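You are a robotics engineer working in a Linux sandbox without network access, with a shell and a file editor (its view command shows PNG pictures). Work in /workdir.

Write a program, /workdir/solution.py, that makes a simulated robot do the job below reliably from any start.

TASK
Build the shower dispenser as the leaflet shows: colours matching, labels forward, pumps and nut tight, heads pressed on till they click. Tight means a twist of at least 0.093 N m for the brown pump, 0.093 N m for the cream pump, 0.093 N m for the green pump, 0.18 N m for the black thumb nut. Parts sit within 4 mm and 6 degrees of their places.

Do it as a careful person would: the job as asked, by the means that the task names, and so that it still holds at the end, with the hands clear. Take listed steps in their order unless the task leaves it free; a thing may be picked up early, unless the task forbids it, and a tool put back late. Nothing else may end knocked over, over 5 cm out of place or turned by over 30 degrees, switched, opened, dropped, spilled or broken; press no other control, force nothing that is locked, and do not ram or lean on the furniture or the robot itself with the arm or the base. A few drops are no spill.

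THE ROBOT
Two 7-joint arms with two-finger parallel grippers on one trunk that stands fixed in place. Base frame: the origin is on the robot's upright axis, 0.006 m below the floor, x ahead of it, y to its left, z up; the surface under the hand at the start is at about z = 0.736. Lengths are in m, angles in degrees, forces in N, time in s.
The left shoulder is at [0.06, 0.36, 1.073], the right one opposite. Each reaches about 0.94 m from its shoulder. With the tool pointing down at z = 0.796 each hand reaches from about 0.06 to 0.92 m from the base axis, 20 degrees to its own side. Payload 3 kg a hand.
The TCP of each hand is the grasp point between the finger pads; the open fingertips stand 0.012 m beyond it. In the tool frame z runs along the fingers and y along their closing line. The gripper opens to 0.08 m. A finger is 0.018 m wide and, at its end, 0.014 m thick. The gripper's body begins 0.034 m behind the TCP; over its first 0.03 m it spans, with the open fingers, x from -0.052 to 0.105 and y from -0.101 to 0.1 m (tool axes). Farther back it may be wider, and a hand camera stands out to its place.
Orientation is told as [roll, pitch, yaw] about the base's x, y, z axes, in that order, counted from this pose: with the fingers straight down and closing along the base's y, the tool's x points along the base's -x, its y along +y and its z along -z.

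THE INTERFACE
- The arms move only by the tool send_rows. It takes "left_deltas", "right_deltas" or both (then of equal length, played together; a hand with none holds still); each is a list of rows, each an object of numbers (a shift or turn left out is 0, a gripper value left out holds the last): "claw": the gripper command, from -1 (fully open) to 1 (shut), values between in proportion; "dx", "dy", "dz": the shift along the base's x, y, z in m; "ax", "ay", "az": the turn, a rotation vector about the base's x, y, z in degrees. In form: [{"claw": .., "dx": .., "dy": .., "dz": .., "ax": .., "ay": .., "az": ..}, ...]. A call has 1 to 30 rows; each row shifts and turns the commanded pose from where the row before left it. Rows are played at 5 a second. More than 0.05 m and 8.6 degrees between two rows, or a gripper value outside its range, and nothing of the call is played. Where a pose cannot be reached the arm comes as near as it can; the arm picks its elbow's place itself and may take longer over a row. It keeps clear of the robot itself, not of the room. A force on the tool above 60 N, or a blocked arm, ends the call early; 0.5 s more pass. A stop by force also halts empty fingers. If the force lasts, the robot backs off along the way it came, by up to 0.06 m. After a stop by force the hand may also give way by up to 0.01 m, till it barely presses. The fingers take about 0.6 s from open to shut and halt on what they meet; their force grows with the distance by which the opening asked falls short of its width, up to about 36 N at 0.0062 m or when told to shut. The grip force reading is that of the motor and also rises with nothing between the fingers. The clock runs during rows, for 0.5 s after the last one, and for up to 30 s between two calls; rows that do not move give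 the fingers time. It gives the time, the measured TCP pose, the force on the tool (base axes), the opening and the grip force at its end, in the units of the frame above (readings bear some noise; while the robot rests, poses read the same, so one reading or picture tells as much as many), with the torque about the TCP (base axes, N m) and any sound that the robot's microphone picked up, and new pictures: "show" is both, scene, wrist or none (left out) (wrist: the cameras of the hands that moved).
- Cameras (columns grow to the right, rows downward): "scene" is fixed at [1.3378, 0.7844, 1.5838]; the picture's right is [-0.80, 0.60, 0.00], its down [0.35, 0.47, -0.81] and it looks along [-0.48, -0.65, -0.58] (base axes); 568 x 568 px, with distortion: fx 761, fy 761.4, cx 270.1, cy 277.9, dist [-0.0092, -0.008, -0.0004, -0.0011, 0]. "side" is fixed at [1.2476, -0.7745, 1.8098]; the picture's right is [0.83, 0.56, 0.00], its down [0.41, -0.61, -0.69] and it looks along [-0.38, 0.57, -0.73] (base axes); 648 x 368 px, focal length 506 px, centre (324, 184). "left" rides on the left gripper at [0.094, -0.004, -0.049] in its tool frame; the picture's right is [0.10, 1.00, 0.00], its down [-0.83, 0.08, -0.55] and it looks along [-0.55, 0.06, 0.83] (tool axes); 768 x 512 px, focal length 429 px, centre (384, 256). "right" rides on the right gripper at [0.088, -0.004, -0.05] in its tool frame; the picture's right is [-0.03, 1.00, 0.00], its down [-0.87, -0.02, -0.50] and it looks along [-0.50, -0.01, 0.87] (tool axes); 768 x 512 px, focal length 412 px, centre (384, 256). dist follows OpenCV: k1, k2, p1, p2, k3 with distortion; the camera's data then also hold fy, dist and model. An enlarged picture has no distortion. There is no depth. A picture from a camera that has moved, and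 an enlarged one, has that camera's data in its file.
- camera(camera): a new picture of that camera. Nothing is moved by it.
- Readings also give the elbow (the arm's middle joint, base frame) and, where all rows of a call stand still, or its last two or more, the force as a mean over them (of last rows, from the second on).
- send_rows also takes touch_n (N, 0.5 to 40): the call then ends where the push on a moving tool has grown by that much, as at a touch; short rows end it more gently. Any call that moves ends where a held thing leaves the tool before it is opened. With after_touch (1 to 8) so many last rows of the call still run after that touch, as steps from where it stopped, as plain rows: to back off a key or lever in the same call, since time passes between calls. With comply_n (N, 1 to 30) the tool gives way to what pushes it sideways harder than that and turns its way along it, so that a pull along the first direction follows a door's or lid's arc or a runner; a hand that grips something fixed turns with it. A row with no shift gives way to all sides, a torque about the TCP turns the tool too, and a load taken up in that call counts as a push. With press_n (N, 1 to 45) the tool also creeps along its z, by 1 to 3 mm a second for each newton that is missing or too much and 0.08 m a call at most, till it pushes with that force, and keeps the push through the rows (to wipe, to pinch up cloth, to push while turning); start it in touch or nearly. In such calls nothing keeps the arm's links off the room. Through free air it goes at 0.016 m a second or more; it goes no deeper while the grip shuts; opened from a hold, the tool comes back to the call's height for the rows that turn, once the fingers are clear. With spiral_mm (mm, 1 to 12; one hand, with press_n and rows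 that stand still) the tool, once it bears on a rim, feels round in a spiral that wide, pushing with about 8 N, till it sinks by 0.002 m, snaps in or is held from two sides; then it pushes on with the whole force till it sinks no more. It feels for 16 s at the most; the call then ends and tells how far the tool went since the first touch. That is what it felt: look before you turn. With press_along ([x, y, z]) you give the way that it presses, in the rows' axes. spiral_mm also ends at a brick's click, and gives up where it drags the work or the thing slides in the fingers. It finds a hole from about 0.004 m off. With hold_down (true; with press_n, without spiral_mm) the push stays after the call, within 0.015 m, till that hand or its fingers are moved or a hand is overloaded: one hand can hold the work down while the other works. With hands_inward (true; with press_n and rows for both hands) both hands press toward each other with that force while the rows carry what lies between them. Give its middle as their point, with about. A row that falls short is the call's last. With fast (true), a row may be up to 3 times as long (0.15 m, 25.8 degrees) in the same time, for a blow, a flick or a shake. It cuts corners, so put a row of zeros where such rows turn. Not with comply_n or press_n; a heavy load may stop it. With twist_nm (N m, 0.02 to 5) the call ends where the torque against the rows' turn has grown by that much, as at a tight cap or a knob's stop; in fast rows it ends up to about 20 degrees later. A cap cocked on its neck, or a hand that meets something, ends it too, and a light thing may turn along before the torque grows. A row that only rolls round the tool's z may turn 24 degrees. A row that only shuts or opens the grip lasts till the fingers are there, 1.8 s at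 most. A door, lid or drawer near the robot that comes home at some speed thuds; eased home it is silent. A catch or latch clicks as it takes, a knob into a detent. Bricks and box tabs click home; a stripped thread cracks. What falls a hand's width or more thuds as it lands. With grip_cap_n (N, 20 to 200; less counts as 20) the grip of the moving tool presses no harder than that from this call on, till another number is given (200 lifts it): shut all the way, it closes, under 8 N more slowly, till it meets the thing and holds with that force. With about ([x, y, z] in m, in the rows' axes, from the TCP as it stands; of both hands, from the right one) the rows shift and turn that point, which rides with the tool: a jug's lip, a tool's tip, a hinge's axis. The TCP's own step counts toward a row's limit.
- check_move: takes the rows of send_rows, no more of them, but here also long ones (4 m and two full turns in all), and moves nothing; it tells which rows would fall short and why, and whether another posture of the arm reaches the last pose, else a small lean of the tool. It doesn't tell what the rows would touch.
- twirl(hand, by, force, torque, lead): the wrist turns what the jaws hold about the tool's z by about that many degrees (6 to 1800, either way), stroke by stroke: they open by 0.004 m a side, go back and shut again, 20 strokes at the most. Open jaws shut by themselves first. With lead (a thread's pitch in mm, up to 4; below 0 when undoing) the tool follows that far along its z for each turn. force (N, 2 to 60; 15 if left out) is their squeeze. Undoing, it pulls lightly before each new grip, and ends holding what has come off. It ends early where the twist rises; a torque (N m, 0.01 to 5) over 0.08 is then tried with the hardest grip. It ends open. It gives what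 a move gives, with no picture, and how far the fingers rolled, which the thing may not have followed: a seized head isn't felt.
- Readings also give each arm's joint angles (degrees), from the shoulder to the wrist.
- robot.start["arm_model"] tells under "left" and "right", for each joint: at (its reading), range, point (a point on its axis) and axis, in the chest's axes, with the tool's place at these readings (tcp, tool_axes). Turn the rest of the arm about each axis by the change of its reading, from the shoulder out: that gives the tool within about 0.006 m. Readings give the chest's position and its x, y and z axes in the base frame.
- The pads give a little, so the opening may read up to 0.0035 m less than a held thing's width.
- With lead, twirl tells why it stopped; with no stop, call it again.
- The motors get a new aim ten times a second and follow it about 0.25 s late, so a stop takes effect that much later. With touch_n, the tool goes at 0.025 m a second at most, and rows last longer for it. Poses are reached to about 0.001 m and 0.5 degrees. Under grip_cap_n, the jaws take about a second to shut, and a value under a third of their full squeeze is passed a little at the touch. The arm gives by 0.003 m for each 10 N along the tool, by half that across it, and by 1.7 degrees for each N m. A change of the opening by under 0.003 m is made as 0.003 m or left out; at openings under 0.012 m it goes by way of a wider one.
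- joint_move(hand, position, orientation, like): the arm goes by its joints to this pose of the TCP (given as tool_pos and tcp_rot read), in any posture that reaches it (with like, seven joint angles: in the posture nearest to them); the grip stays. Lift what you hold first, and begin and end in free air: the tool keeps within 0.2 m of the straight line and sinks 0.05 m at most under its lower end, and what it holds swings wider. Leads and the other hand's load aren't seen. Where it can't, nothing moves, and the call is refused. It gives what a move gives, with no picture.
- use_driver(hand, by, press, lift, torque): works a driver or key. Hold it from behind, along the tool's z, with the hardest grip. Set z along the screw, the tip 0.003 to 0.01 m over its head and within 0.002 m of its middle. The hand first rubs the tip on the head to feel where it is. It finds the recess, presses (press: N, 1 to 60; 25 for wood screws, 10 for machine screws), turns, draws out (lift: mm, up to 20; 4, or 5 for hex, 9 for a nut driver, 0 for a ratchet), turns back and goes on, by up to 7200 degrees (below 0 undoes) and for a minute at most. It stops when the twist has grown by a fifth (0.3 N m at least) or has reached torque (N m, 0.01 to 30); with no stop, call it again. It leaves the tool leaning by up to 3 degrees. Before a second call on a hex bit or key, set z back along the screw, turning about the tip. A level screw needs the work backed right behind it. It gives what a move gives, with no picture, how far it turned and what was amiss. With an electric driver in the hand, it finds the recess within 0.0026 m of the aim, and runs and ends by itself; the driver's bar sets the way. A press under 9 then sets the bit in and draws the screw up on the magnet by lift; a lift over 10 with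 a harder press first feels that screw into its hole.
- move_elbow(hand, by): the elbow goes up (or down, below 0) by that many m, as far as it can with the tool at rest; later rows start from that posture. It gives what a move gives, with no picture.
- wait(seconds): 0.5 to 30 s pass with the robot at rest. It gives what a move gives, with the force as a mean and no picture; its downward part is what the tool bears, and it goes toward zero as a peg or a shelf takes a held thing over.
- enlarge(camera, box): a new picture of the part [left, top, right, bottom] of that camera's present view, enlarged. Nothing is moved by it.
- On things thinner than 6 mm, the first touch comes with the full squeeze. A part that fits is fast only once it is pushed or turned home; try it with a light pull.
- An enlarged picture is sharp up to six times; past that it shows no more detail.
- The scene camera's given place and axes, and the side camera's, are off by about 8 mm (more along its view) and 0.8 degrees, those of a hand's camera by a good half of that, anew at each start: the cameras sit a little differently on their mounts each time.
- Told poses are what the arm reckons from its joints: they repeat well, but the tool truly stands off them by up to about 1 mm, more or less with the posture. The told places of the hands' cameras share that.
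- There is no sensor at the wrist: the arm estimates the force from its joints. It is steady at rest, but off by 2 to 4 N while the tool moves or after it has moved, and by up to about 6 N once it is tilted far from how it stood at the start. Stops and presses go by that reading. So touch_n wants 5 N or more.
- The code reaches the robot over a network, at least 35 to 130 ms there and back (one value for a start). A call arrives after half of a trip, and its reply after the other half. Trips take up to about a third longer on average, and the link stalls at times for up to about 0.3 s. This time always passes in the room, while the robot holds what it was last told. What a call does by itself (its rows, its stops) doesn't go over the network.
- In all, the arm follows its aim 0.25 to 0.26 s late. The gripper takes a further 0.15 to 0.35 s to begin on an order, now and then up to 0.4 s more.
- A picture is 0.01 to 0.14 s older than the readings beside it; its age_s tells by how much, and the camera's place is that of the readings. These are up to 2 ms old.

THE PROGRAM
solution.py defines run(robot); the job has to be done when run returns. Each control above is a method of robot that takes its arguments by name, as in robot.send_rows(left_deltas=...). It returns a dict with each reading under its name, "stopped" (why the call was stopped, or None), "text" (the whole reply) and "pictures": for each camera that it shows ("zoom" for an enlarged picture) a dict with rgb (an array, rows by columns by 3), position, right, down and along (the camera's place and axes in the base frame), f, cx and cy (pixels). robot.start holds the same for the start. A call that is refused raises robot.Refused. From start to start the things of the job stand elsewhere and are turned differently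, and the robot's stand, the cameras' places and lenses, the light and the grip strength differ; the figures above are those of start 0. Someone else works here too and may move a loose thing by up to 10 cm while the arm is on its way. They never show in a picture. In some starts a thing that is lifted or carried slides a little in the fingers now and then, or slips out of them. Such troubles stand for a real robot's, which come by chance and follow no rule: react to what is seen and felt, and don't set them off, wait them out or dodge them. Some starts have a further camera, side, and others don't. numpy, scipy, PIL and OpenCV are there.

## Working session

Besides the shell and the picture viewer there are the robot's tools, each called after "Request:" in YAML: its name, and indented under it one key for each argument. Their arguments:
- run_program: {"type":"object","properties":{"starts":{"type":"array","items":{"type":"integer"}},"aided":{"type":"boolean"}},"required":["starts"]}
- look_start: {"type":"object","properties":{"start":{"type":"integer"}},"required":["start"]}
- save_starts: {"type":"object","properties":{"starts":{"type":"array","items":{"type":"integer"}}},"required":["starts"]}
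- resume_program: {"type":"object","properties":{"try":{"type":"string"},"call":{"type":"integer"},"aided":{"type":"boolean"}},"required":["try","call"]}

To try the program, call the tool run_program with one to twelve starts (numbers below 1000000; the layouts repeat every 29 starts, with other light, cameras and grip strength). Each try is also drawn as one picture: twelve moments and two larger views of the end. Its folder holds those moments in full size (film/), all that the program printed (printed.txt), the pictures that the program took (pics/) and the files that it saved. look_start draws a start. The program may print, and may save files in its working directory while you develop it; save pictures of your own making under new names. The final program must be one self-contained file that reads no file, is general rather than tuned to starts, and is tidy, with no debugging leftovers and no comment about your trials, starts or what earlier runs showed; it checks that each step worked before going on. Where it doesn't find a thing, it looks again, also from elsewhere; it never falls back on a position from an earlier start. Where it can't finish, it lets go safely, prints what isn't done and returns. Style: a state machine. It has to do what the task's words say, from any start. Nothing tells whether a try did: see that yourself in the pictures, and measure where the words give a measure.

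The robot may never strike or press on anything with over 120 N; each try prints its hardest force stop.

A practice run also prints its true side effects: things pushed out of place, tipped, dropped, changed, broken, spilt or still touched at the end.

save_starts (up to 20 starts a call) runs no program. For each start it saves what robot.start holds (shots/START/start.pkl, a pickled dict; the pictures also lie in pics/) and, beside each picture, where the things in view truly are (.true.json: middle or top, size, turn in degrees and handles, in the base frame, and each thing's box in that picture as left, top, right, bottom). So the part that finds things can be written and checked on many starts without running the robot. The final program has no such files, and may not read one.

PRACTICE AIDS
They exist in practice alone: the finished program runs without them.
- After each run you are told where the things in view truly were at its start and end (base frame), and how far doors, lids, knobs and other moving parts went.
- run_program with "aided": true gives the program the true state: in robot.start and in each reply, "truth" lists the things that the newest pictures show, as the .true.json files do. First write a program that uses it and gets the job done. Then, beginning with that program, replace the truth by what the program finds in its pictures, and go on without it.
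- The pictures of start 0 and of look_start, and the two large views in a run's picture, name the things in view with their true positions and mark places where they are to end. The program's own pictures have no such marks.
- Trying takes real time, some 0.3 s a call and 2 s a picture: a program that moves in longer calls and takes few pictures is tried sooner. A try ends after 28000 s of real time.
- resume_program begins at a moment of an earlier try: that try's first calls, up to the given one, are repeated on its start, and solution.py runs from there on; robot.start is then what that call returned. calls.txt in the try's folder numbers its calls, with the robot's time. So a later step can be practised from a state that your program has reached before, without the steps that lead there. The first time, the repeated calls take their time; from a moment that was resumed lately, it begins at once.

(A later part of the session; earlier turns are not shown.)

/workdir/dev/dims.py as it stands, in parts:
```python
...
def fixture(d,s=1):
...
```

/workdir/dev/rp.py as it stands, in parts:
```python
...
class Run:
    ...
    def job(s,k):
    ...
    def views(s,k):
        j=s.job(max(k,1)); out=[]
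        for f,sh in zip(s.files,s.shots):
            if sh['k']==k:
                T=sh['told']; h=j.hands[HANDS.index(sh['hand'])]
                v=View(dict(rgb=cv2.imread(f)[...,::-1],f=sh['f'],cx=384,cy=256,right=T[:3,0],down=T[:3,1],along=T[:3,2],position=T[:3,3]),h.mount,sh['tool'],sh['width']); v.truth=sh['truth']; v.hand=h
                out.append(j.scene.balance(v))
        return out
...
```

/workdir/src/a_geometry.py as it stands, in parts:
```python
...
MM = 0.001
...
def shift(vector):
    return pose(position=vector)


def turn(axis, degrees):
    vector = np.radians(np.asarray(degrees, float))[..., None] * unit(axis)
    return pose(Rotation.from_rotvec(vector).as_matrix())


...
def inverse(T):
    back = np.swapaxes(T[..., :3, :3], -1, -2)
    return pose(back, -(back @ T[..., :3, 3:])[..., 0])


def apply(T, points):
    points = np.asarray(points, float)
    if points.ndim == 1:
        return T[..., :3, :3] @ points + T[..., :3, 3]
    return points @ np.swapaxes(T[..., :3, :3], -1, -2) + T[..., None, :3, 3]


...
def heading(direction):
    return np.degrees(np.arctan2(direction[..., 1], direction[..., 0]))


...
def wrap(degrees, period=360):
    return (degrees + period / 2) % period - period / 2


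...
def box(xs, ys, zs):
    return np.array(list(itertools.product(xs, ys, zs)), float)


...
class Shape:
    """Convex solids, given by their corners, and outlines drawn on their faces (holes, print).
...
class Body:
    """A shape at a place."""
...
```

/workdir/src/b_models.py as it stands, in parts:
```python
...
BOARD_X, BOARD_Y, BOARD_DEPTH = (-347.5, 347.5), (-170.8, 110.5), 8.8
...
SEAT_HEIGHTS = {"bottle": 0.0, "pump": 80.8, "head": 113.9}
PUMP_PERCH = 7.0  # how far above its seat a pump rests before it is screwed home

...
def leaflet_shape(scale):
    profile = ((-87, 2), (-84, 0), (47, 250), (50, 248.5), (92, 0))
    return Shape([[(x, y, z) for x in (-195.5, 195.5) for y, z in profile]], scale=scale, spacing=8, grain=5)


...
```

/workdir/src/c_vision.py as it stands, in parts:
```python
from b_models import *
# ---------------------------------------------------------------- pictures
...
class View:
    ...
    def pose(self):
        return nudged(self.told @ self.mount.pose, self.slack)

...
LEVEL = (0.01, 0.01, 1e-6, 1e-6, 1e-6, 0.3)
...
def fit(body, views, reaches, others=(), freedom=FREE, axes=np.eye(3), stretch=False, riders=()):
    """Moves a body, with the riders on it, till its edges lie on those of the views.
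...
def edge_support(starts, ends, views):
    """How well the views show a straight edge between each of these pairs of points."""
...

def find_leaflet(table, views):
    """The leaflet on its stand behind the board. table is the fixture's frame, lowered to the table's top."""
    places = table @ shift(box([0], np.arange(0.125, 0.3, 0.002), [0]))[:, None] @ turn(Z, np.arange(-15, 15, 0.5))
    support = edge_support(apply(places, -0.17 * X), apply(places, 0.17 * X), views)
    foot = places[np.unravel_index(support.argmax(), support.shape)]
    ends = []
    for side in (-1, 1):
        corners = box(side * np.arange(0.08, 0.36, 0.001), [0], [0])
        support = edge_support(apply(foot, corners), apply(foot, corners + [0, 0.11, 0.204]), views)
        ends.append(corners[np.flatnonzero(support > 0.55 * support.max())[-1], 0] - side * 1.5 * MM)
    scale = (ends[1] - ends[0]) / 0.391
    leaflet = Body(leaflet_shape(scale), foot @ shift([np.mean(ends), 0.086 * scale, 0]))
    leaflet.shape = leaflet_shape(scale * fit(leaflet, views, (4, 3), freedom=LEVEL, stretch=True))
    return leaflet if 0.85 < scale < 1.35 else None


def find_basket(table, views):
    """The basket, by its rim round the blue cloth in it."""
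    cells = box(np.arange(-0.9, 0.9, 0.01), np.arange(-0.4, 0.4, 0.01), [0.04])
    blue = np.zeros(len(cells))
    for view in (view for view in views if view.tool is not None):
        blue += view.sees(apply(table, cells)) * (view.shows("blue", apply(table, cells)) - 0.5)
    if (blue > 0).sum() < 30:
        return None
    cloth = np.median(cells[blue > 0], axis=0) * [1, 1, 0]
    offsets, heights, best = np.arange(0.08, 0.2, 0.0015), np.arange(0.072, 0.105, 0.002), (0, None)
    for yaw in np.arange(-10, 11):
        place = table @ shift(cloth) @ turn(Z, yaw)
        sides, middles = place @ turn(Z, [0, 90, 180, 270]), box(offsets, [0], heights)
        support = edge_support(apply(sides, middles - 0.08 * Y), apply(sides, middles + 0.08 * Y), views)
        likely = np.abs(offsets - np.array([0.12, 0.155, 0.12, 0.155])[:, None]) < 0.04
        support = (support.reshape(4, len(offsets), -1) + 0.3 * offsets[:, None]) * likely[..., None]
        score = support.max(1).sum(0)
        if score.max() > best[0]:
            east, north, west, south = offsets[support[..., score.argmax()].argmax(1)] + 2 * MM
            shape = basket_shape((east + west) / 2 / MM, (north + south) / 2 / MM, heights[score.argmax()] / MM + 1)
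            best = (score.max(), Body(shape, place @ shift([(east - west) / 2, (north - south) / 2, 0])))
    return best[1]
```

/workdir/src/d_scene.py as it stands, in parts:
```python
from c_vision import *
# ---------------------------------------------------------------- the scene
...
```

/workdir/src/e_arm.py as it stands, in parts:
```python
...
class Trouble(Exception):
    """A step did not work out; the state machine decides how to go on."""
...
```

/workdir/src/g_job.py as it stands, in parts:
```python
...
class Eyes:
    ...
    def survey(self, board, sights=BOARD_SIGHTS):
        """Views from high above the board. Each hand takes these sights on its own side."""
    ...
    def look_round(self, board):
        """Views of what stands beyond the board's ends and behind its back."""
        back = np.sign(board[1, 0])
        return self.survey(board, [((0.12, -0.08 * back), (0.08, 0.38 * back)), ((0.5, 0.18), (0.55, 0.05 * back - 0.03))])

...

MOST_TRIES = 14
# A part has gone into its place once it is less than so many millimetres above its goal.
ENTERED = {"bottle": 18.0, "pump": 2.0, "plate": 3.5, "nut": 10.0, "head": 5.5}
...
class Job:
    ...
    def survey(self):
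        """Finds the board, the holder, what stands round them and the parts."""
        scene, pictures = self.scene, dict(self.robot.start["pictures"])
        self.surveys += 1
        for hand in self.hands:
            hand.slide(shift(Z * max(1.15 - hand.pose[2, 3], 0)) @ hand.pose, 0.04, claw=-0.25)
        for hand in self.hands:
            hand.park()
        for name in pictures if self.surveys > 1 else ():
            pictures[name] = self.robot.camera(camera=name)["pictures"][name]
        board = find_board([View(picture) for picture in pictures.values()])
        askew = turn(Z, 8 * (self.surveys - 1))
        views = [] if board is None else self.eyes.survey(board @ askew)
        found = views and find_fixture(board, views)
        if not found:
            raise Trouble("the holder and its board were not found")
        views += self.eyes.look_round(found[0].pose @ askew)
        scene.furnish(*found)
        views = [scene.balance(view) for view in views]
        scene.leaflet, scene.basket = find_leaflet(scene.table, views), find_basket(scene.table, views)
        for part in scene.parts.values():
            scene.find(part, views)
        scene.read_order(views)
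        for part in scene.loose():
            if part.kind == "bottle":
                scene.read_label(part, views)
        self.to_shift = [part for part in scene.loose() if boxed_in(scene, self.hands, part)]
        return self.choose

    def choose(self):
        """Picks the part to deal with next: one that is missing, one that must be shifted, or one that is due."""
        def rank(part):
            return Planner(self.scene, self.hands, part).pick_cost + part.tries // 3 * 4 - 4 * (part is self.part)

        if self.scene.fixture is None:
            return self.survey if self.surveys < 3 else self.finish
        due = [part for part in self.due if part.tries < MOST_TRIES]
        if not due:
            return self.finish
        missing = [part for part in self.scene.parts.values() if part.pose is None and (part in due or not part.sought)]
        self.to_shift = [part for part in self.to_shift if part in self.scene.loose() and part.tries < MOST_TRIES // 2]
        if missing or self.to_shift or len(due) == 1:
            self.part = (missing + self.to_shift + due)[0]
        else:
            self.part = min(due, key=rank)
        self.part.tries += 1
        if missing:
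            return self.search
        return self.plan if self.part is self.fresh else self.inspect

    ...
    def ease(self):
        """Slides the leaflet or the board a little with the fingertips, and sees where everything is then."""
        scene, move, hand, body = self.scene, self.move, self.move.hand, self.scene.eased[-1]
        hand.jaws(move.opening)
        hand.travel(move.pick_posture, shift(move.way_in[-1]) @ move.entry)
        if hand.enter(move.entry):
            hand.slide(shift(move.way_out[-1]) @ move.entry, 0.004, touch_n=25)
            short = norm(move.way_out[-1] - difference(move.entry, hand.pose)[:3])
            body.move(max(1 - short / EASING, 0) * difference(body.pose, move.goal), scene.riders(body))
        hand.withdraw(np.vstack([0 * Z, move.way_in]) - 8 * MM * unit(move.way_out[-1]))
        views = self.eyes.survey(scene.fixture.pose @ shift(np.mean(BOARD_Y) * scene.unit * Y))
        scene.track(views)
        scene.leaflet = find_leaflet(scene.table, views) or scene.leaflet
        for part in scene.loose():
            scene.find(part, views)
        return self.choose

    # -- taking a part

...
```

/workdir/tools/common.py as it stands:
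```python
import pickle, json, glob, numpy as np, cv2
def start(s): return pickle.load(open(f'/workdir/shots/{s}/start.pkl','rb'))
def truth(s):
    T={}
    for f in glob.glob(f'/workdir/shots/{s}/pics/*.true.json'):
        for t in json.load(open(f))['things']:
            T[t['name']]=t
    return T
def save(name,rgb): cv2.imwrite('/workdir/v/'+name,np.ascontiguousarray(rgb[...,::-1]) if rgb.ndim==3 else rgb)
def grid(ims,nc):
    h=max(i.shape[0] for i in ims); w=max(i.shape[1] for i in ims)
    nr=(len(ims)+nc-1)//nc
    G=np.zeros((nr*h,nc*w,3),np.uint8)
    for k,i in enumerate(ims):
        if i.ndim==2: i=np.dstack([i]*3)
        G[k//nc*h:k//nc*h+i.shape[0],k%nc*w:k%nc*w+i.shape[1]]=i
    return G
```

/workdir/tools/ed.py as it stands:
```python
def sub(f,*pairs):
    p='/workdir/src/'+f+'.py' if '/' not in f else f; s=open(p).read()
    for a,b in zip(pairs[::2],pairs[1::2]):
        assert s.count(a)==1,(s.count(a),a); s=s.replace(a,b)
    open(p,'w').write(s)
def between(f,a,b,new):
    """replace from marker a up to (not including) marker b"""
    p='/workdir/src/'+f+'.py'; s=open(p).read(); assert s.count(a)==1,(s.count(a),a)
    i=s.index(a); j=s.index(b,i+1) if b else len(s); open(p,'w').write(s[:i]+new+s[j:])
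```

Request:
run_program:
  starts: [13,5,23,26,7,15,6]
  aided: true

```text
start 13: the program ran to its end; ended at 78 s after 44 calls; force stops 0; side effects: none; picture: runs/036_start13/film.png
truly, at the start (base frame, m): brown dispenser bottle middle [0.636, -0.302, 0.793], turned 46.0 degrees; cream dispenser bottle middle [0.496, -0.431, 0.785], turned -159.0 degrees; green dispenser bottle middle [0.71, -0.311, 0.793], turned 23.0 degrees; lock plate middle [0.89, -0.199, 0.753], turned -55.0 degrees; brown pump middle [0.769, 0.157, 0.763], turned -87.0 degrees; cream pump middle [0.559, 0.115, 0.753], turned -11.0 degrees; green pump middle [0.643, 0.221, 0.763], turned 44.0 degrees; black thumb nut middle [0.863, 0.142, 0.755], turned 117.0 degrees; brown pump head middle [0.802, 0.017, 0.757], turned 79.0 degrees; cream pump head middle [0.791, 0.217, 0.757], turned 117.0 degrees; green pump head middle [0.582, -0.083, 0.749], turned 156.0 degrees; shower dispenser leaflet middle [0.429, -0.062, 0.871], turned 83.0 degrees; dispenser holder middle [0.702, -0.088, 0.807], turned 83.0 degrees; dispenser work board middle [0.731, -0.091, 0.778], turned 83.0 degrees
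truly, at the end (base frame, m): brown dispenser bottle middle [0.636, -0.302, 0.793], turned 46.0 degrees; cream dispenser bottle middle [0.496, -0.431, 0.785], turned -159.0 degrees; green dispenser bottle middle [0.71, -0.311, 0.793], turned 23.0 degrees; lock plate middle [0.89, -0.199, 0.753], turned -55.0 degrees; brown pump middle [0.769, 0.157, 0.763], turned -87.0 degrees; cream pump middle [0.559, 0.115, 0.753], turned -11.0 degrees; green pump middle [0.643, 0.221, 0.763], turned 44.0 degrees; black thumb nut middle [0.863, 0.142, 0.755], turned 117.0 degrees; brown pump head middle [0.802, 0.017, 0.757], turned 79.0 degrees; cream pump head middle [0.791, 0.217, 0.757], turned 117.0 degrees; green pump head middle [0.582, -0.083, 0.749], turned 156.0 degrees
STOPPED
END t=78 real 230

start 5: the program ran to its end; ended at 59 s after 37 calls; force stops 0; side effects: none; picture: runs/036_start5/film.png
truly, at the start (base frame, m): brown dispenser bottle middle [0.78, 0.292, 0.79], turned -169.0 degrees; cream dispenser bottle middle [0.843, 0.363, 0.756], turned -95.0 degrees; green dispenser bottle middle [0.705, 0.221, 0.79], turned -50.0 degrees; lock plate middle [0.58, 0.342, 0.75], turned 123.0 degrees; brown pump middle [0.626, -0.026, 0.757], turned -15.0 degrees; cream pump middle [0.8, 0.06, 0.757], turned 25.0 degrees; green pump middle [0.56, -0.115, 0.757], turned -8.0 degrees; black thumb nut middle [0.594, -0.26, 0.749], turned -43.0 degrees; brown pump head middle [0.727, -0.251, 0.751], turned 179.0 degrees; cream pump head middle [0.86, -0.158, 0.744], turned -178.0 degrees; green pump head middle [0.688, -0.196, 0.751], turned 23.0 degrees; dispenser holder middle [0.701, 0.05, 0.804], turned -82.0 degrees; dispenser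 work board middle [0.67, 0.046, 0.773], turned -82.0 degrees
truly, at the end (base frame, m): brown dispenser bottle middle [0.78, 0.292, 0.79], turned -169.0 degrees; cream dispenser bottle middle [0.843, 0.363, 0.756], turned -95.0 degrees; green dispenser bottle middle [0.705, 0.221, 0.79], turned -50.0 degrees; lock plate middle [0.58, 0.342, 0.75], turned 123.0 degrees; brown pump middle [0.626, -0.026, 0.757], turned -15.0 degrees; cream pump middle [0.8, 0.06, 0.757], turned 25.0 degrees; green pump middle [0.56, -0.115, 0.757], turned -8.0 degrees; black thumb nut middle [0.594, -0.26, 0.749], turned -43.0 degrees; brown pump head middle [0.727, -0.251, 0.751], turned 179.0 degrees; cream pump head middle [0.86, -0.158, 0.744], turned -178.0 degrees; green pump head middle [0.688, -0.196, 0.751], turned 23.0 degrees
STOPPED
END t=59 real 216

start 23: the program ran to its end; ended at 65 s after 38 calls; force stops 0; side effects: none; picture: runs/036_start23/film.png
truly, at the start (base frame, m): brown dispenser bottle middle [0.749, 0.209, 0.792], turned -145.0 degrees; cream dispenser bottle middle [0.725, 0.425, 0.772], turned -102.0 degrees; green dispenser bottle middle [0.754, 0.3, 0.792], turned -172.0 degrees; lock plate middle [0.593, 0.222, 0.754], turned 156.0 degrees; brown pump middle [0.6, -0.052, 0.76], turned 100.0 degrees; cream pump middle [0.787, -0.048, 0.76], turned 81.0 degrees; green pump middle [0.676, -0.263, 0.76], turned 114.0 degrees; black thumb nut middle [0.516, -0.189, 0.754], turned -125.0 degrees; brown pump head middle [0.503, -0.085, 0.747], turned -11.0 degrees; cream pump head middle [0.541, -0.016, 0.755], turned 150.0 degrees; green pump head middle [0.632, -0.196, 0.755], turned 62.0 degrees; dispenser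 holder middle [0.705, 0.038, 0.806], turned -97.0 degrees; dispenser work board middle [0.676, 0.042, 0.777], turned -97.0 degrees
truly, at the end (base frame, m): brown dispenser bottle middle [0.749, 0.209, 0.792], turned -145.0 degrees; cream dispenser bottle middle [0.725, 0.425, 0.772], turned -102.0 degrees; green dispenser bottle middle [0.754, 0.3, 0.792], turned -172.0 degrees; lock plate middle [0.593, 0.222, 0.754], turned 156.0 degrees; brown pump middle [0.6, -0.052, 0.76], turned 100.0 degrees; cream pump middle [0.787, -0.048, 0.76], turned 81.0 degrees; green pump middle [0.676, -0.263, 0.76], turned 114.0 degrees; black thumb nut middle [0.516, -0.189, 0.754], turned -125.0 degrees; brown pump head middle [0.503, -0.085, 0.747], turned -11.0 degrees; cream pump head middle [0.541, -0.016, 0.755], turned 150.0 degrees; green pump head middle [0.632, -0.196, 0.755], turned 62.0 degrees
STOPPED
END t=65 real 224

start 26: the program ran to its end; ended at 76 s after 43 calls; force stops 0; side effects: none; picture: runs/036_start26/film.png
truly, at the start (base frame, m): brown dispenser bottle middle [0.501, -0.549, 0.775], turned 131.0 degrees; cream dispenser bottle middle [0.387, -0.653, 0.767], turned 26.0 degrees; green dispenser bottle middle [0.549, -0.371, 0.775], turned 19.0 degrees; lock plate middle [0.85, -0.444, 0.735], turned 14.0 degrees; brown pump middle [0.793, -0.236, 0.745], turned 41.0 degrees; cream pump middle [0.577, -0.287, 0.745], turned 84.0 degrees; green pump middle [0.64, -0.023, 0.745], turned 28.0 degrees; black thumb nut middle [0.911, -0.195, 0.729], turned 125.0 degrees; brown pump head middle [0.599, -0.075, 0.731], turned -15.0 degrees; cream pump head middle [0.784, -0.074, 0.739], turned 118.0 degrees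; green pump head middle [0.615, -0.123, 0.739], turned 135.0 degrees; shower dispenser leaflet middle [0.383, -0.332, 0.847], turned 72.0 degrees; dispenser holder middle [0.656, -0.329, 0.789], turned 75.0 degrees; dispenser work board middle [0.685, -0.337, 0.76], turned 75.0 degrees
truly, at the end (base frame, m): brown dispenser bottle middle [0.501, -0.549, 0.775], turned 131.0 degrees; cream dispenser bottle middle [0.387, -0.653, 0.767], turned 26.0 degrees; green dispenser bottle middle [0.549, -0.371, 0.775], turned 19.0 degrees; lock plate middle [0.85, -0.444, 0.735], turned 14.0 degrees; brown pump middle [0.793, -0.236, 0.745], turned 41.0 degrees; cream pump middle [0.577, -0.287, 0.745], turned 84.0 degrees; green pump middle [0.64, -0.023, 0.745], turned 28.0 degrees; black thumb nut middle [0.911, -0.195, 0.729], turned 125.0 degrees; brown pump head middle [0.599, -0.075, 0.731], turned -15.0 degrees; cream pump head middle [0.784, -0.074, 0.739], turned 118.0 degrees; green pump head middle [0.615, -0.123, 0.739], turned 135.0 degrees
STOPPED
END t=76 real 240

start 7: the program ran to its end; ended at 79 s after 43 calls; force stops 0; side effects: none; picture: runs/036_start7/film.png
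truly, at the start (base frame, m): brown dispenser bottle middle [0.608, -0.099, 0.775], turned -77.0 degrees; cream dispenser bottle middle [0.718, -0.485, 0.767], turned 111.0 degrees; green dispenser bottle middle [0.719, -0.326, 0.775], turned 97.0 degrees; lock plate middle [0.881, -0.173, 0.737], turned 72.0 degrees; brown pump middle [0.534, 0.186, 0.734], turned -131.0 degrees; cream pump middle [0.7, -0.223, 0.743], turned -93.0 degrees; green pump middle [0.64, 0.208, 0.743], turned -72.0 degrees; black thumb nut middle [0.826, 0.135, 0.737], turned -83.0 degrees; brown pump head middle [0.724, 0.214, 0.739], turned 178.0 degrees; cream pump head middle [0.823, 0.023, 0.739], turned -63.0 degrees; green pump head middle [0.673, 0.086, 0.739], turned -166.0 degrees; shower dispenser leaflet middle [0.471, -0.159, 0.849], turned 101.0 degrees; dispenser holder middle [0.71, -0.079, 0.789], turned 101.0 degrees; dispenser work board middle [0.739, -0.074, 0.76], turned 101.0 degrees
truly, at the end (base frame, m): brown dispenser bottle middle [0.608, -0.099, 0.775], turned -77.0 degrees; cream dispenser bottle middle [0.718, -0.485, 0.767], turned 111.0 degrees; green dispenser bottle middle [0.719, -0.326, 0.775], turned 97.0 degrees; lock plate middle [0.881, -0.173, 0.737], turned 72.0 degrees; brown pump middle [0.534, 0.186, 0.734], turned -131.0 degrees; cream pump middle [0.7, -0.223, 0.743], turned -93.0 degrees; green pump middle [0.64, 0.208, 0.743], turned -72.0 degrees; black thumb nut middle [0.826, 0.135, 0.737], turned -83.0 degrees; brown pump head middle [0.724, 0.214, 0.739], turned 178.0 degrees; cream pump head middle [0.823, 0.023, 0.739], turned -63.0 degrees; green pump head middle [0.673, 0.086, 0.739], turned -166.0 degrees
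STOPPED
END t=79 real 247

start 15: the program ran to its end; ended at 70 s after 41 calls; force stops 0; side effects: none; picture: runs/036_start15/film.png
truly, at the start (base frame, m): brown dispenser bottle middle [0.477, -0.346, 0.749], turned -1.0 degrees; cream dispenser bottle middle [0.621, -0.45, 0.768], turned 3.0 degrees; green dispenser bottle middle [0.557, -0.138, 0.781], turned -102.0 degrees; lock plate middle [0.828, -0.223, 0.743], turned 157.0 degrees; brown pump middle [0.621, 0.181, 0.748], turned -63.0 degrees; cream pump middle [0.526, 0.099, 0.74], turned 136.0 degrees; green pump middle [0.584, 0.235, 0.793], turned -85.0 degrees; black thumb nut middle [0.793, 0.176, 0.742], turned 150.0 degrees; brown pump head middle [0.792, 0.085, 0.744], turned 130.0 degrees; cream pump head middle [0.756, -0.035, 0.744], turned -41.0 degrees; green pump head middle [0.659, 0.092, 0.744], turned 151.0 degrees; shower dispenser leaflet middle [0.37, 0.003, 0.854], turned 94.0 degrees; dispenser holder middle [0.649, -0.064, 0.795], turned 93.0 degrees; dispenser work board middle [0.679, -0.062, 0.765], turned 93.0 degrees
truly, at the end (base frame, m): brown dispenser bottle middle [0.477, -0.346, 0.749], turned -1.0 degrees; cream dispenser bottle middle [0.621, -0.45, 0.768], turned 3.0 degrees; green dispenser bottle middle [0.557, -0.138, 0.781], turned -102.0 degrees; lock plate middle [0.828, -0.223, 0.743], turned 157.0 degrees; brown pump middle [0.621, 0.181, 0.748], turned -63.0 degrees; cream pump middle [0.526, 0.099, 0.74], turned 136.0 degrees; green pump middle [0.584, 0.235, 0.793], turned -85.0 degrees; black thumb nut middle [0.793, 0.176, 0.742], turned 150.0 degrees; brown pump head middle [0.792, 0.085, 0.744], turned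 130.0 degrees; cream pump head middle [0.756, -0.035, 0.744], turned -41.0 degrees; green pump head middle [0.659, 0.092, 0.744], turned 151.0 degrees
STOPPED
END t=70 real 217

start 6: the program ran to its end; ended at 71 s after 41 calls; force stops 0; side effects: none; picture: runs/036_start6/film.png
truly, at the start (base frame, m): brown dispenser bottle middle [0.525, -0.437, 0.783], turned -153.0 degrees; cream dispenser bottle middle [0.621, -0.529, 0.783], turned 92.0 degrees; green dispenser bottle middle [0.572, -0.346, 0.783], turned 49.0 degrees; lock plate middle [0.809, -0.317, 0.743], turned 73.0 degrees; brown pump middle [0.647, 0.055, 0.75], turned -100.0 degrees; cream pump middle [0.599, -0.068, 0.75], turned 10.0 degrees; green pump middle [0.85, -0.152, 0.75], turned -97.0 degrees; black thumb nut middle [0.895, -0.09, 0.742], turned 152.0 degrees; brown pump head middle [0.768, 0.098, 0.744], turned -109.0 degrees; cream pump head middle [0.726, -0.029, 0.744], turned -53.0 degrees; green pump head middle [0.807, -0.1, 0.744], turned -52.0 degrees; shower dispenser leaflet middle [0.443, -0.126, 0.867], turned 75.0 degrees
truly, at the end (base frame, m): brown dispenser bottle middle [0.525, -0.437, 0.783], turned -153.0 degrees; cream dispenser bottle middle [0.621, -0.529, 0.783], turned 92.0 degrees; green dispenser bottle middle [0.572, -0.346, 0.783], turned 49.0 degrees; lock plate middle [0.809, -0.317, 0.743], turned 73.0 degrees; brown pump middle [0.647, 0.055, 0.75], turned -100.0 degrees; cream pump middle [0.599, -0.068, 0.75], turned 10.0 degrees; green pump middle [0.85, -0.152, 0.75], turned -97.0 degrees; black thumb nut middle [0.895, -0.09, 0.742], turned 152.0 degrees; brown pump head middle [0.768, 0.098, 0.744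], turned -109.0 degrees; cream pump head middle [0.726, -0.029, 0.744], turned -53.0 degrees; green pump head middle [0.807, -0.1, 0.744], turned -52.0 degrees
STOPPED
END t=72 real 229
```

```bash
cd /workdir/tools; cat > /tmp/e.py <<'E'
from ed import *
between('c_vision','def find_leaflet(','def find_basket(','''def find_leaflet(table, views):
    """The leaflet on its stand behind the board, or None. table is the fixture's frame, lowered to the table's top."""
    feet = table @ shift(box([0], np.arange(0.125, 0.3, 0.002), [0]))[:, None] @ turn(Z, np.arange(-15, 15, 0.5))
    support = edge_support(apply(feet, -0.17 * X), apply(feet, 0.17 * X), views)
    foot = feet[np.unravel_index(support.argmax(), support.shape)]
    middles, _, scales = box(np.arange(-0.2, 0.2, 0.002), [0], np.arange(0.85, 1.3, 0.006)).T
    places = foot @ shift(np.outer(middles, X) - np.outer(scales, (LEAFLET_SIDE[0][0] + 1) * MM * Y))
    face = [(side * LEAFLET_HALF, *LEAFLET_SIDE[k]) for side, k in ((-1, 0), (-1, 1), (1, 1), (1, 0))]
    corners = apply(places, np.multiply.outer(scales * MM, face))
    support = edge_support(corners[:, :-1], corners[:, 1:], views).mean(1)
    best = (support + 0.5 * scales).argmax() if support.max() > 0.0 else 0
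    leaflet = Body(leaflet_shape(scales[best]), places[best])
    leaflet.shape = leaflet_shape(scales[best] * fit(leaflet, views, (4, 3), freedom=LEVEL, stretch=True))
    leaflet.dbg = support[best], support[(np.abs(middles-middles[best])+0.2*np.abs(scales-scales[best]))>0.015].max(), np.median(support)
    return leaflet


''')
sub('b_models','''    profile = ((-87, 2), (-84, 0), (47, 250), (50, 248.5), (92, 0))
    return Shape([[(x, y, z) for x in (-195.5, 195.5) for y, z in profile]], scale=scale, spacing=8, grain=5)
''','''    corners = [(side * LEAFLET_HALF, y, z) for side in (-1, 1) for y, z in LEAFLET_SIDE]
    return Shape([corners], scale=scale, spacing=8, grain=5)
''','''PUMP_PERCH =''','''LEAFLET_HALF, LEAFLET_SIDE = 195.5, ((-87, 2), (47, 250), (50, 248.5), (92, 0), (-84, 0))
PUMP_PERCH =''')
E
PYTHONPATH=. python /tmp/e.py; cd ../dev; cat > t60.py <<'E'
# leaflet finder over recorded surveys
from rp import *
for name in sys.argv[1:]:
    try:
        R=Run(name); vs=R.views(0); j=R.job(1); S=j.scene
    except Exception as e: continue
    t=[v for n,v in vs[-1].truth.items() if 'leaflet' in n]
    if not t: print(name,'no truth'); continue
    for v in vs: v.edge_distances
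    t=t[0]; t0=time.time(); L=find_leaflet(S.table,vs); t0=time.time()-t0
    b=[v for n,v in vs[-1].truth.items() if 'basket' in n]
    B=find_basket(S.table,vs); loc=lambda p: apply(inverse(S.table),np.array(p))/MM
    if B and b:
        c=loc(B.middle)-loc(b[0]['centre']); s=(np.ptp(B.shape.corners,axis=0)-np.array(b[0]['size'])[[0,1,2] if b[0]['size'][0]<b[0]['size'][1] else [1,0,2]])/MM/2
    print(name,len(vs),'%.1fs'%t0,None if L is None else ((loc(L.middle)-loc(t['centre'])).round(),((np.ptp(L.shape.corners,axis=0)-t['size'])/MM).round(),round(wrap(heading(L.pose[:3,0])-t['yaw']),1),np.round(getattr(L,'dbg',0),2)),
      '| basket E,N,W,S,top',b and B and np.r_[(s+c)[:2],(s-c)[:2],2*s[2]].round())
E
OPENBLAS_NUM_THREADS=1 python t60.py $(ls ../runs | grep -E '^0(3)' )
```

```text
030_start14 8 0.9s (array([-154.,   29.,   32.]), array([95., 43., 64.]), -0.2, array([0.23, 0.32, 0.05])) | basket E,N,W,S,top [-2.  2.  3.  1. -3.]
030_start28 8 0.9s (array([-4.,  1., -1.]), array([-10.,  -4.,  -2.]), 0.5, array([0.35, 0.26, 0.05])) | basket E,N,W,S,top [ 2.  2. -1.  3.  1.]
030_start3 8 0.9s (array([1., 5., 3.]), array([ 1., -0.,  3.]), 0.1, array([0.34, 0.27, 0.06])) | basket E,N,W,S,top [-2. 10.  4. -0. -3.]
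030_start7 8 0.9s (array([0., 3., 2.]), array([-0., -1.,  3.]), 0.0, array([0.34, 0.27, 0.05])) | basket E,N,W,S,top [-0.  2. 54.  3.  0.]
032_start1 8 0.9s (array([-153.,   23.,   29.]), array([85., 39., 58.]), 0.2, array([0.21, 0.21, 0.04])) | basket E,N,W,S,top [ 1. -2. 56.  1.  3.]
032_start14 8 0.8s (array([-154.,   28.,   33.]), array([95., 43., 64.]), -0.2, array([0.23, 0.32, 0.05])) | basket E,N,W,S,top [ 2. -2. -4.  1.  3.]
032_start15 8 0.8s (array([-255.,   20.,   34.]), array([105.,  48.,  70.]), -0.0, array([0.2 , 0.31, 0.05])) | basket E,N,W,S,top [ 2.  0. -2.  4.  1.]
032_start16 8 0.8s (array([-43.,  22.,  30.]), array([86., 39., 59.]), 0.2, array([0.21, 0.3 , 0.06])) | basket E,N,W,S,top [ 1.  3.  0. -0.  0.]
032_start17 8 0.9s (array([-0.,  4.,  2.]), array([-1., -1.,  3.]), 0.3, array([0.24, 0.23, 0.04])) | basket E,N,W,S,top [-2.  2.  3.  1. -2.]
032_start4 8 0.9s (array([1., 2., 2.]), array([ 0., -0.,  3.]), -0.3, array([0.35, 0.28, 0.05])) | basket E,N,W,S,top [-2.  5. 43.  2. -6.]
032_start8 8 0.8s (array([2., 3., 2.]), array([1., 1., 4.]), 0.3, array([0.34, 0.24, 0.05])) | basket E,N,W,S,top [ 2.  3. -2.  3. -1.]
032_start9 8 0.8s (array([0., 1., 2.]), array([-0., -1.,  3.]), 0.1, array([0.32, 0.34, 0.05])) | basket E,N,W,S,top [ 3.  1. -3.  3.  2.]
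034_start12 8 0.8s (array([-0.,  2.,  2.]), array([1., 0., 3.]), -0.4, array([0.32, 0.24, 0.05])) | basket E,N,W,S,top [-2.  1.  4.  3. -3.]
034_start13 8 0.9s (array([-51.,  24.,  28.]), array([84., 38., 57.]), 0.1, array([0.14, 0.22, 0.04])) | basket E,N,W,S,top [  3. -47.  37.  -1.   3.]
034_start18 8 0.9s (array([-154.,   18.,   31.]), array([91., 41., 61.]), -0.5, array([0.2 , 0.24, 0.04])) | basket E,N,W,S,top [ 2. -1. 51.  2.  2.]
034_start19 8 0.8s (array([ 6.,  0., -1.]), array([-9., -4., -2.]), -0.3, array([0.28, 0.33, 0.05])) | basket E,N,W,S,top [-1.  6.  1.  1. -3.]
034_start5 8 0.8s (array([149.,  20.,  23.]), array([66., 30., 45.]), 0.7, array([0.2 , 0.28, 0.05])) | basket E,N,W,S,top [ 2. 30. -2. -1.  0.]
034_start6 8 0.8s (array([1., 3., 1.]), array([ 2., -0.,  5.]), -0.4, array([0.25, 0.29, 0.05])) | basket E,N,W,S,top [ 1.  4. -2. -2.  2.]
035_start13 12 1.3s (array([1., 3., 1.]), array([-0., -1.,  3.]), -0.1, array([0.46, 0.42, 0.08])) | basket E,N,W,S,top [ 3.  2.  1. -0.  3.]
035_start20 12 1.4s (array([ 1., -0.,  2.]), array([-1., -0.,  3.]), 0.4, array([0.54, 0.44, 0.09])) | basket E,N,W,S,top [1. 2. 3. 2. 1.]
035_start21 12 1.2s (array([-0.,  1.,  2.]), array([-1., -1.,  2.]), 0.1, array([0.48, 0.44, 0.09])) | basket E,N,W,S,top [2. 2. 2. 2. 1.]
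035_start22 12 1.2s (array([0., 2., 2.]), array([-0., -1.,  3.]), -0.5, array([0.51, 0.46, 0.09])) | basket E,N,W,S,top [ 2.  2. -1.  2.  1.]
035_start23 12 1.2s (array([-40.,  20.,  27.]), array([80., 37., 54.]), -0.8, array([0.19, 0.29, 0.05])) | basket E,N,W,S,top [-2.  7.  5.  1. -2.]
035_start24 12 1.3s (array([0., 0., 1.]), array([ 0., -0.,  3.]), -0.4, array([0.57, 0.46, 0.1 ])) | basket E,N,W,S,top [-3.  1. -0.  3.  1.]
035_start25 12 1.2s (array([-50.,  26.,  34.]), array([101.,  46.,  68.]), -0.4, array([0.18, 0.3 , 0.05])) | basket E,N,W,S,top [-2.  7.  5.  1. -2.]
035_start26 12 1.2s (array([-0.,  1.,  1.]), array([ 1., -0.,  4.]), -0.6, array([0.51, 0.39, 0.07])) | basket E,N,W,S,top [2. 2. 3. 2. 2.]
035_start27 12 1.2s (array([0., 1., 2.]), array([-0., -1.,  3.]), 0.1, array([0.54, 0.43, 0.1 ])) | basket E,N,W,S,top [ 3.  2. -2.  3.  1.]
035_start5 12 1.3s (array([145.,  18.,  21.]), array([58., 27., 41.]), 0.7, array([0.24, 0.28, 0.06])) | basket E,N,W,S,top [  3. -14.   2.  -1.   0.]
035_start7 12 1.3s (array([-4.,  2.,  1.]), array([-4., -3.,  1.]), -0.1, array([0.53, 0.46, 0.1 ])) | basket E,N,W,S,top [3. 1. 2. 3. 2.]
036_start13 12 1.3s (array([1., 4., 1.]), array([ 0., -1.,  3.]), -0.0, array([0.47, 0.44, 0.09])) | basket E,N,W,S,top [ 3. -6.  1.  0.  3.]
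036_start15 12 1.2s (array([ 1., -1.,  0.]), array([-0., -0.,  3.]), 0.4, array([0.51, 0.44, 0.11])) | basket E,N,W,S,top [ 2.  1. -2.  3.  1.]
036_start23 12 1.3s (array([-0.,  1.,  1.]), array([-1., -1.,  2.]), -0.5, array([0.52, 0.45, 0.1 ])) | basket E,N,W,S,top [ 2. -0. -2. -0.  4.]
036_start26 12 1.2s (array([0., 1., 1.]), array([ 1., -0.,  4.]), -0.6, array([0.52, 0.39, 0.08])) | basket E,N,W,S,top [2. 2. 3. 2. 2.]
036_start5 12 1.2s (array([1., 2., 2.]), array([-1., -0.,  3.]), 0.5, array([0.5 , 0.43, 0.1 ])) | basket E,N,W,S,top [-1.  5.  4.  2. -2.]
036_start6 12 1.2s (array([0., 2., 1.]), array([ 0., -1.,  4.]), 0.3, array([0.45, 0.43, 0.09])) | basket E,N,W,S,top [ 1.  1. -2. -0.  4.]
036_start7 12 1.2s (array([0., 0., 2.]), array([-1., -1.,  3.]), -0.2, array([0.59, 0.46, 0.1 ])) | basket E,N,W,S,top [ 3.  1. -1. -1.  0.]
```

```bash
cd /workdir/tools; cat > /tmp/e.py <<'E'
from ed import *
sub('c_vision','''    support = edge_support(corners[:, :-1], corners[:, 1:], views).mean(1)
    best = (support + 0.5 * scales).argmax() if support.max() > 0.0 else 0
''','''    es = edge_support(corners[:, :-1], corners[:, 1:], views)
    support = np.cbrt((es + 0.03).prod(1))
    best = (support * scales).argmax()
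''','''    leaflet.dbg = support[best], support[(np.abs(middles-middles[best])+0.2*np.abs(scales-scales[best]))>0.015].max(), np.median(support)
''','''    d=(np.abs(middles-middles[best])+0.2*np.abs(scales-scales[best])); ss=support*scales/scales[best]
    leaflet.dbg = *es[best], support[best], ss[d>0.01].max(), ss[d>0.03].max()
''')
E
PYTHONPATH=. python /tmp/e.py; cd ../dev; OPENBLAS_NUM_THREADS=1 python t60.py $(ls ../runs | grep -E '^0(3[4-6])' ) | sed 's/array//g; s/| basket.*//'
```

```text
034_start12 8 0.9s (([-0.,  2.,  2.]), ([1., 0., 3.]), -0.4, ([0.44, 0.  , 0.51, 0.2 , 0.18, 0.16])) 
034_start13 8 0.8s (([1., 4., 1.]), ([-0., -1.,  3.]), 0.2, ([0.38, 0.  , 0.28, 0.16, 0.15, 0.13])) 
034_start18 8 0.8s (([-153.,   19.,   31.]), ([93., 42., 63.]), -0.5, ([0.22, 0.  , 0.39, 0.15, 0.13, 0.13])) 
034_start19 8 0.9s (([ 6.,  0., -1.]), ([-9., -4., -2.]), -0.3, ([0.37, 0.  , 0.47, 0.18, 0.18, 0.15])) 
034_start5 8 0.9s (([6., 2., 0.]), ([-7., -3., -1.]), 0.4, ([0.45, 0.  , 0.38, 0.18, 0.18, 0.17])) 
034_start6 8 0.9s (([ 2., -1., -5.]), ([-16.,  -8.,  -7.]), -0.2, ([0.45, 0.  , 0.35, 0.18, 0.18, 0.14])) 
035_start13 12 1.3s (([1., 3., 1.]), ([-0., -1.,  3.]), -0.1, ([0.41, 0.57, 0.41, 0.49, 0.41, 0.35])) 
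035_start20 12 1.3s (([ 1., -0.,  2.]), ([-1., -0.,  3.]), 0.4, ([0.59, 0.46, 0.57, 0.57, 0.41, 0.37])) 
035_start21 12 1.3s (([-0.,  1.,  2.]), ([-1., -1.,  2.]), 0.1, ([0.36, 0.48, 0.6 , 0.5 , 0.44, 0.36])) 
035_start22 12 1.2s (([0., 2., 2.]), ([-0., -1.,  3.]), -0.5, ([0.55, 0.41, 0.58, 0.54, 0.46, 0.36])) 
035_start23 12 1.2s (([-1.,  2.,  2.]), ([1., 0., 4.]), -0.8, ([0.35, 0.  , 0.52, 0.18, 0.18, 0.15])) 
035_start24 12 1.3s (([0., 0., 1.]), ([ 0., -0.,  3.]), -0.4, ([0.62, 0.46, 0.64, 0.6 , 0.47, 0.39])) 
035_start25 12 1.3s (([-0.,  4.,  2.]), ([ 1., -0.,  4.]), -0.3, ([0.43, 0.  , 0.45, 0.19, 0.18, 0.16])) 
035_start26 12 1.3s (([-0.,  1.,  1.]), ([ 1., -0.,  4.]), -0.6, ([0.6 , 0.41, 0.53, 0.54, 0.43, 0.3 ])) 
035_start27 12 1.3s (([0., 1., 2.]), ([-0., -1.,  3.]), 0.1, ([0.57, 0.53, 0.51, 0.57, 0.42, 0.34])) 
035_start5 12 1.2s (([1., 3., 2.]), ([-1., -1.,  3.]), 0.5, ([0.44, 0.  , 0.39, 0.18, 0.18, 0.17])) 
035_start7 12 1.3s (([-4.,  2.,  1.]), ([-4., -3.,  1.]), -0.1, ([0.57, 0.42, 0.6 , 0.55, 0.44, 0.38])) 
036_start13 12 1.3s (([1., 4., 0.]), ([-0., -1.,  3.]), -0.0, ([0.47, 0.57, 0.38, 0.5 , 0.41, 0.36])) 
036_start15 12 1.3s (([ 1., -1.,  0.]), ([-0., -0.,  3.]), 0.4, ([0.62, 0.53, 0.37, 0.52, 0.45, 0.41])) 
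036_start23 12 1.2s (([-1.,  1.,  1.]), ([-1., -0.,  3.]), -0.5, ([0.49, 0.56, 0.49, 0.54, 0.46, 0.37])) 
036_start26 12 1.3s (([0., 1., 1.]), ([ 1., -0.,  4.]), -0.6, ([0.51, 0.5 , 0.54, 0.55, 0.41, 0.29])) 
036_start5 12 1.3s (([1., 2., 2.]), ([-1., -0.,  3.]), 0.5, ([0.55, 0.54, 0.42, 0.53, 0.4 , 0.36])) 
036_start6 12 1.2s (([1., 2., 1.]), ([ 0., -1.,  4.]), 0.3, ([0.33, 0.54, 0.45, 0.46, 0.44, 0.35])) 
036_start7 12 1.2s (([0., 0., 2.]), ([-1., -1.,  3.]), -0.2, ([0.57, 0.59, 0.59, 0.62, 0.47, 0.39])) 
```

```bash
cd /workdir/tools; cat > /tmp/e.py <<'E'
from ed import *
between('c_vision','    es = edge_support(','def find_basket(','''    support = np.cbrt((edge_support(corners[:, :-1], corners[:, 1:], views) + 0.03).prod(1))
    best = (support * scales).argmax()
    leaflet = Body(leaflet_shape(scales[best]), places[best])
    leaflet.shape = leaflet_shape(scales[best] * fit(leaflet, views, (4, 3), freedom=LEVEL, stretch=True))
    return leaflet if support[best] > 0.25 else None


''')
sub('g_job','''        scene.leaflet, scene.basket = find_leaflet(scene.table, views), find_basket(scene.table, views)
''','''        scene.leaflet = find_leaflet(scene.table, views) or scene.leaflet
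        scene.basket = find_basket(scene.table, views) or scene.basket
        if not (scene.leaflet and scene.basket) and self.surveys < MOST_SURVEYS:
            scene.fixture = None
            raise Trouble("the leaflet or the basket was not found")
''','''self.survey if self.surveys < 3 else''','''self.survey if self.surveys < MOST_SURVEYS else''','MOST_TRIES = 14\n','MOST_SURVEYS, MOST_TRIES = 3, 14\n',
'''        views = self.eyes.survey(scene.fixture.pose @ shift(np.mean(BOARD_Y) * scene.unit * Y))
''','''        views = self.eyes.survey(scene.fixture.pose @ shift(np.mean(BOARD_Y) * scene.unit * Y))
        views += self.eyes.look_round(scene.fixture.pose)
''')
E
PYTHONPATH=. python /tmp/e.py; cd ..; python tools/lg.py 034_start18 -q | cut -c1-200 | grep -v INSER | tail -42
```

```text
4 PLAN gbo seat right lean 0 w 23.0 cost 0.6 [ 0. 0. 95.]
17 PLAN bbo seat right lean 0 w 23.0 cost 0.5 [ 0. 0. 95.]
30 PLAN cbo seat right lean 0 w 23.0 cost 0.5 [ 0. 0. 95.]
43 PLAN cpu rack left lean 90 w 31.6 cost 2.5 [0. 5. 8.]
54 PLAN cpu seat left lean 0 w 31.6 cost 0.7 [ 0. 0. 18.]
62 SCREW cpu misfit 0.3 0.7 0.0 cpu 0
68 PLAN gpu spot left lean 110 w 4.0 cost 5.0 [ 0. 3. -39.]
79 PLAN gpu seat left lean 70 w 31.6 cost 2.9 [ 0. 4. 10.]
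87 SCREW gpu misfit 0.6 0.0 0.0 cpu 0
93 PLAN bpu spot left lean 90 w 30.9 cost 5.6 [ 9. 16. 8.]
95 Trouble: the fingers did not get the brown pump
101 PLAN bpu rack left lean 90 w 18.0 cost 7.3 [-9. 16. 8.]
112 PLAN bpu seat left lean 0 w 31.6 cost 0.8 [ 0. 0. 18.]
120 SCREW bpu misfit 1.0 1.6 0.0 cpu 0
126 PLAN spl seat right lean 0 w 2.1 cost 0.9 [-31. -22. 18.]
139 PLAN bnu seat left lean 0 w 24.7 cost 1.0 [ 0. 0. 15.]
147 SCREW bnu misfit 0.1 2.6 0.0 cpu 0
153 PLAN bhe seat left lean 10 w 25.7 cost 1.6 [ 0. -1. 14.]
155 Trouble: the fingers did not get the brown head
161 PLAN bhe seat left lean 10 w 25.7 cost 2.8 [ 0. -1. 14.]
163 Trouble: the fingers did not get the brown head
168 PLAN che seat left lean 10 w 25.7 cost 0.8 [ 0. -1. 16.]
175 #577 l [0.0, 0.0, -45.0] {touch_n: 40} z 0.8756 F [-3.7, 1.7, -0.5] w 24.6 g 36.9 STOP row 8: touch | heard: snap
182 PLAN ghe spot left lean 0 w 25.7 cost 2.2 [ 0. 0. 21.]
193 PLAN ghe seat left lean 0 w 25.7 cost 0.5 [ 0. 0. 16.]
200 #641 l [0.0, 0.0, -45.0] {touch_n: 40} z 0.8759 F [-3.7, 2.7, 1.1] w 24.6 g 37.4 STOP row 8: touch | heard: snap
208 PLAN bhe seat left lean 10 w 25.7 cost 4.0 [ 0. -1. 14.]
210 Trouble: the fingers did not get the brown head
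216 PLAN bhe seat left lean 10 w 25.7 cost 5.2 [ 0. -1. 14.]
218 Trouble: the fingers did not get the brown head
224 PLAN bhe seat left lean 10 w 25.7 cost 6.4 [ 0. -1. 14.]
226 Trouble: the fingers did not get the brown head
232 PLAN bhe seat left lean 10 w 25.7 cost 7.6 [ 0. -1. 14.]
239 #711 l [0.0, 0.0, -45.0] {touch_n: 40} z 0.8757 F [-2.8, 1.4, 3.7] w 24.6 g 37.1 STOP row 8: touch | heard: snap
245 The dispenser is built.
245 END t=1579 real 2349
```

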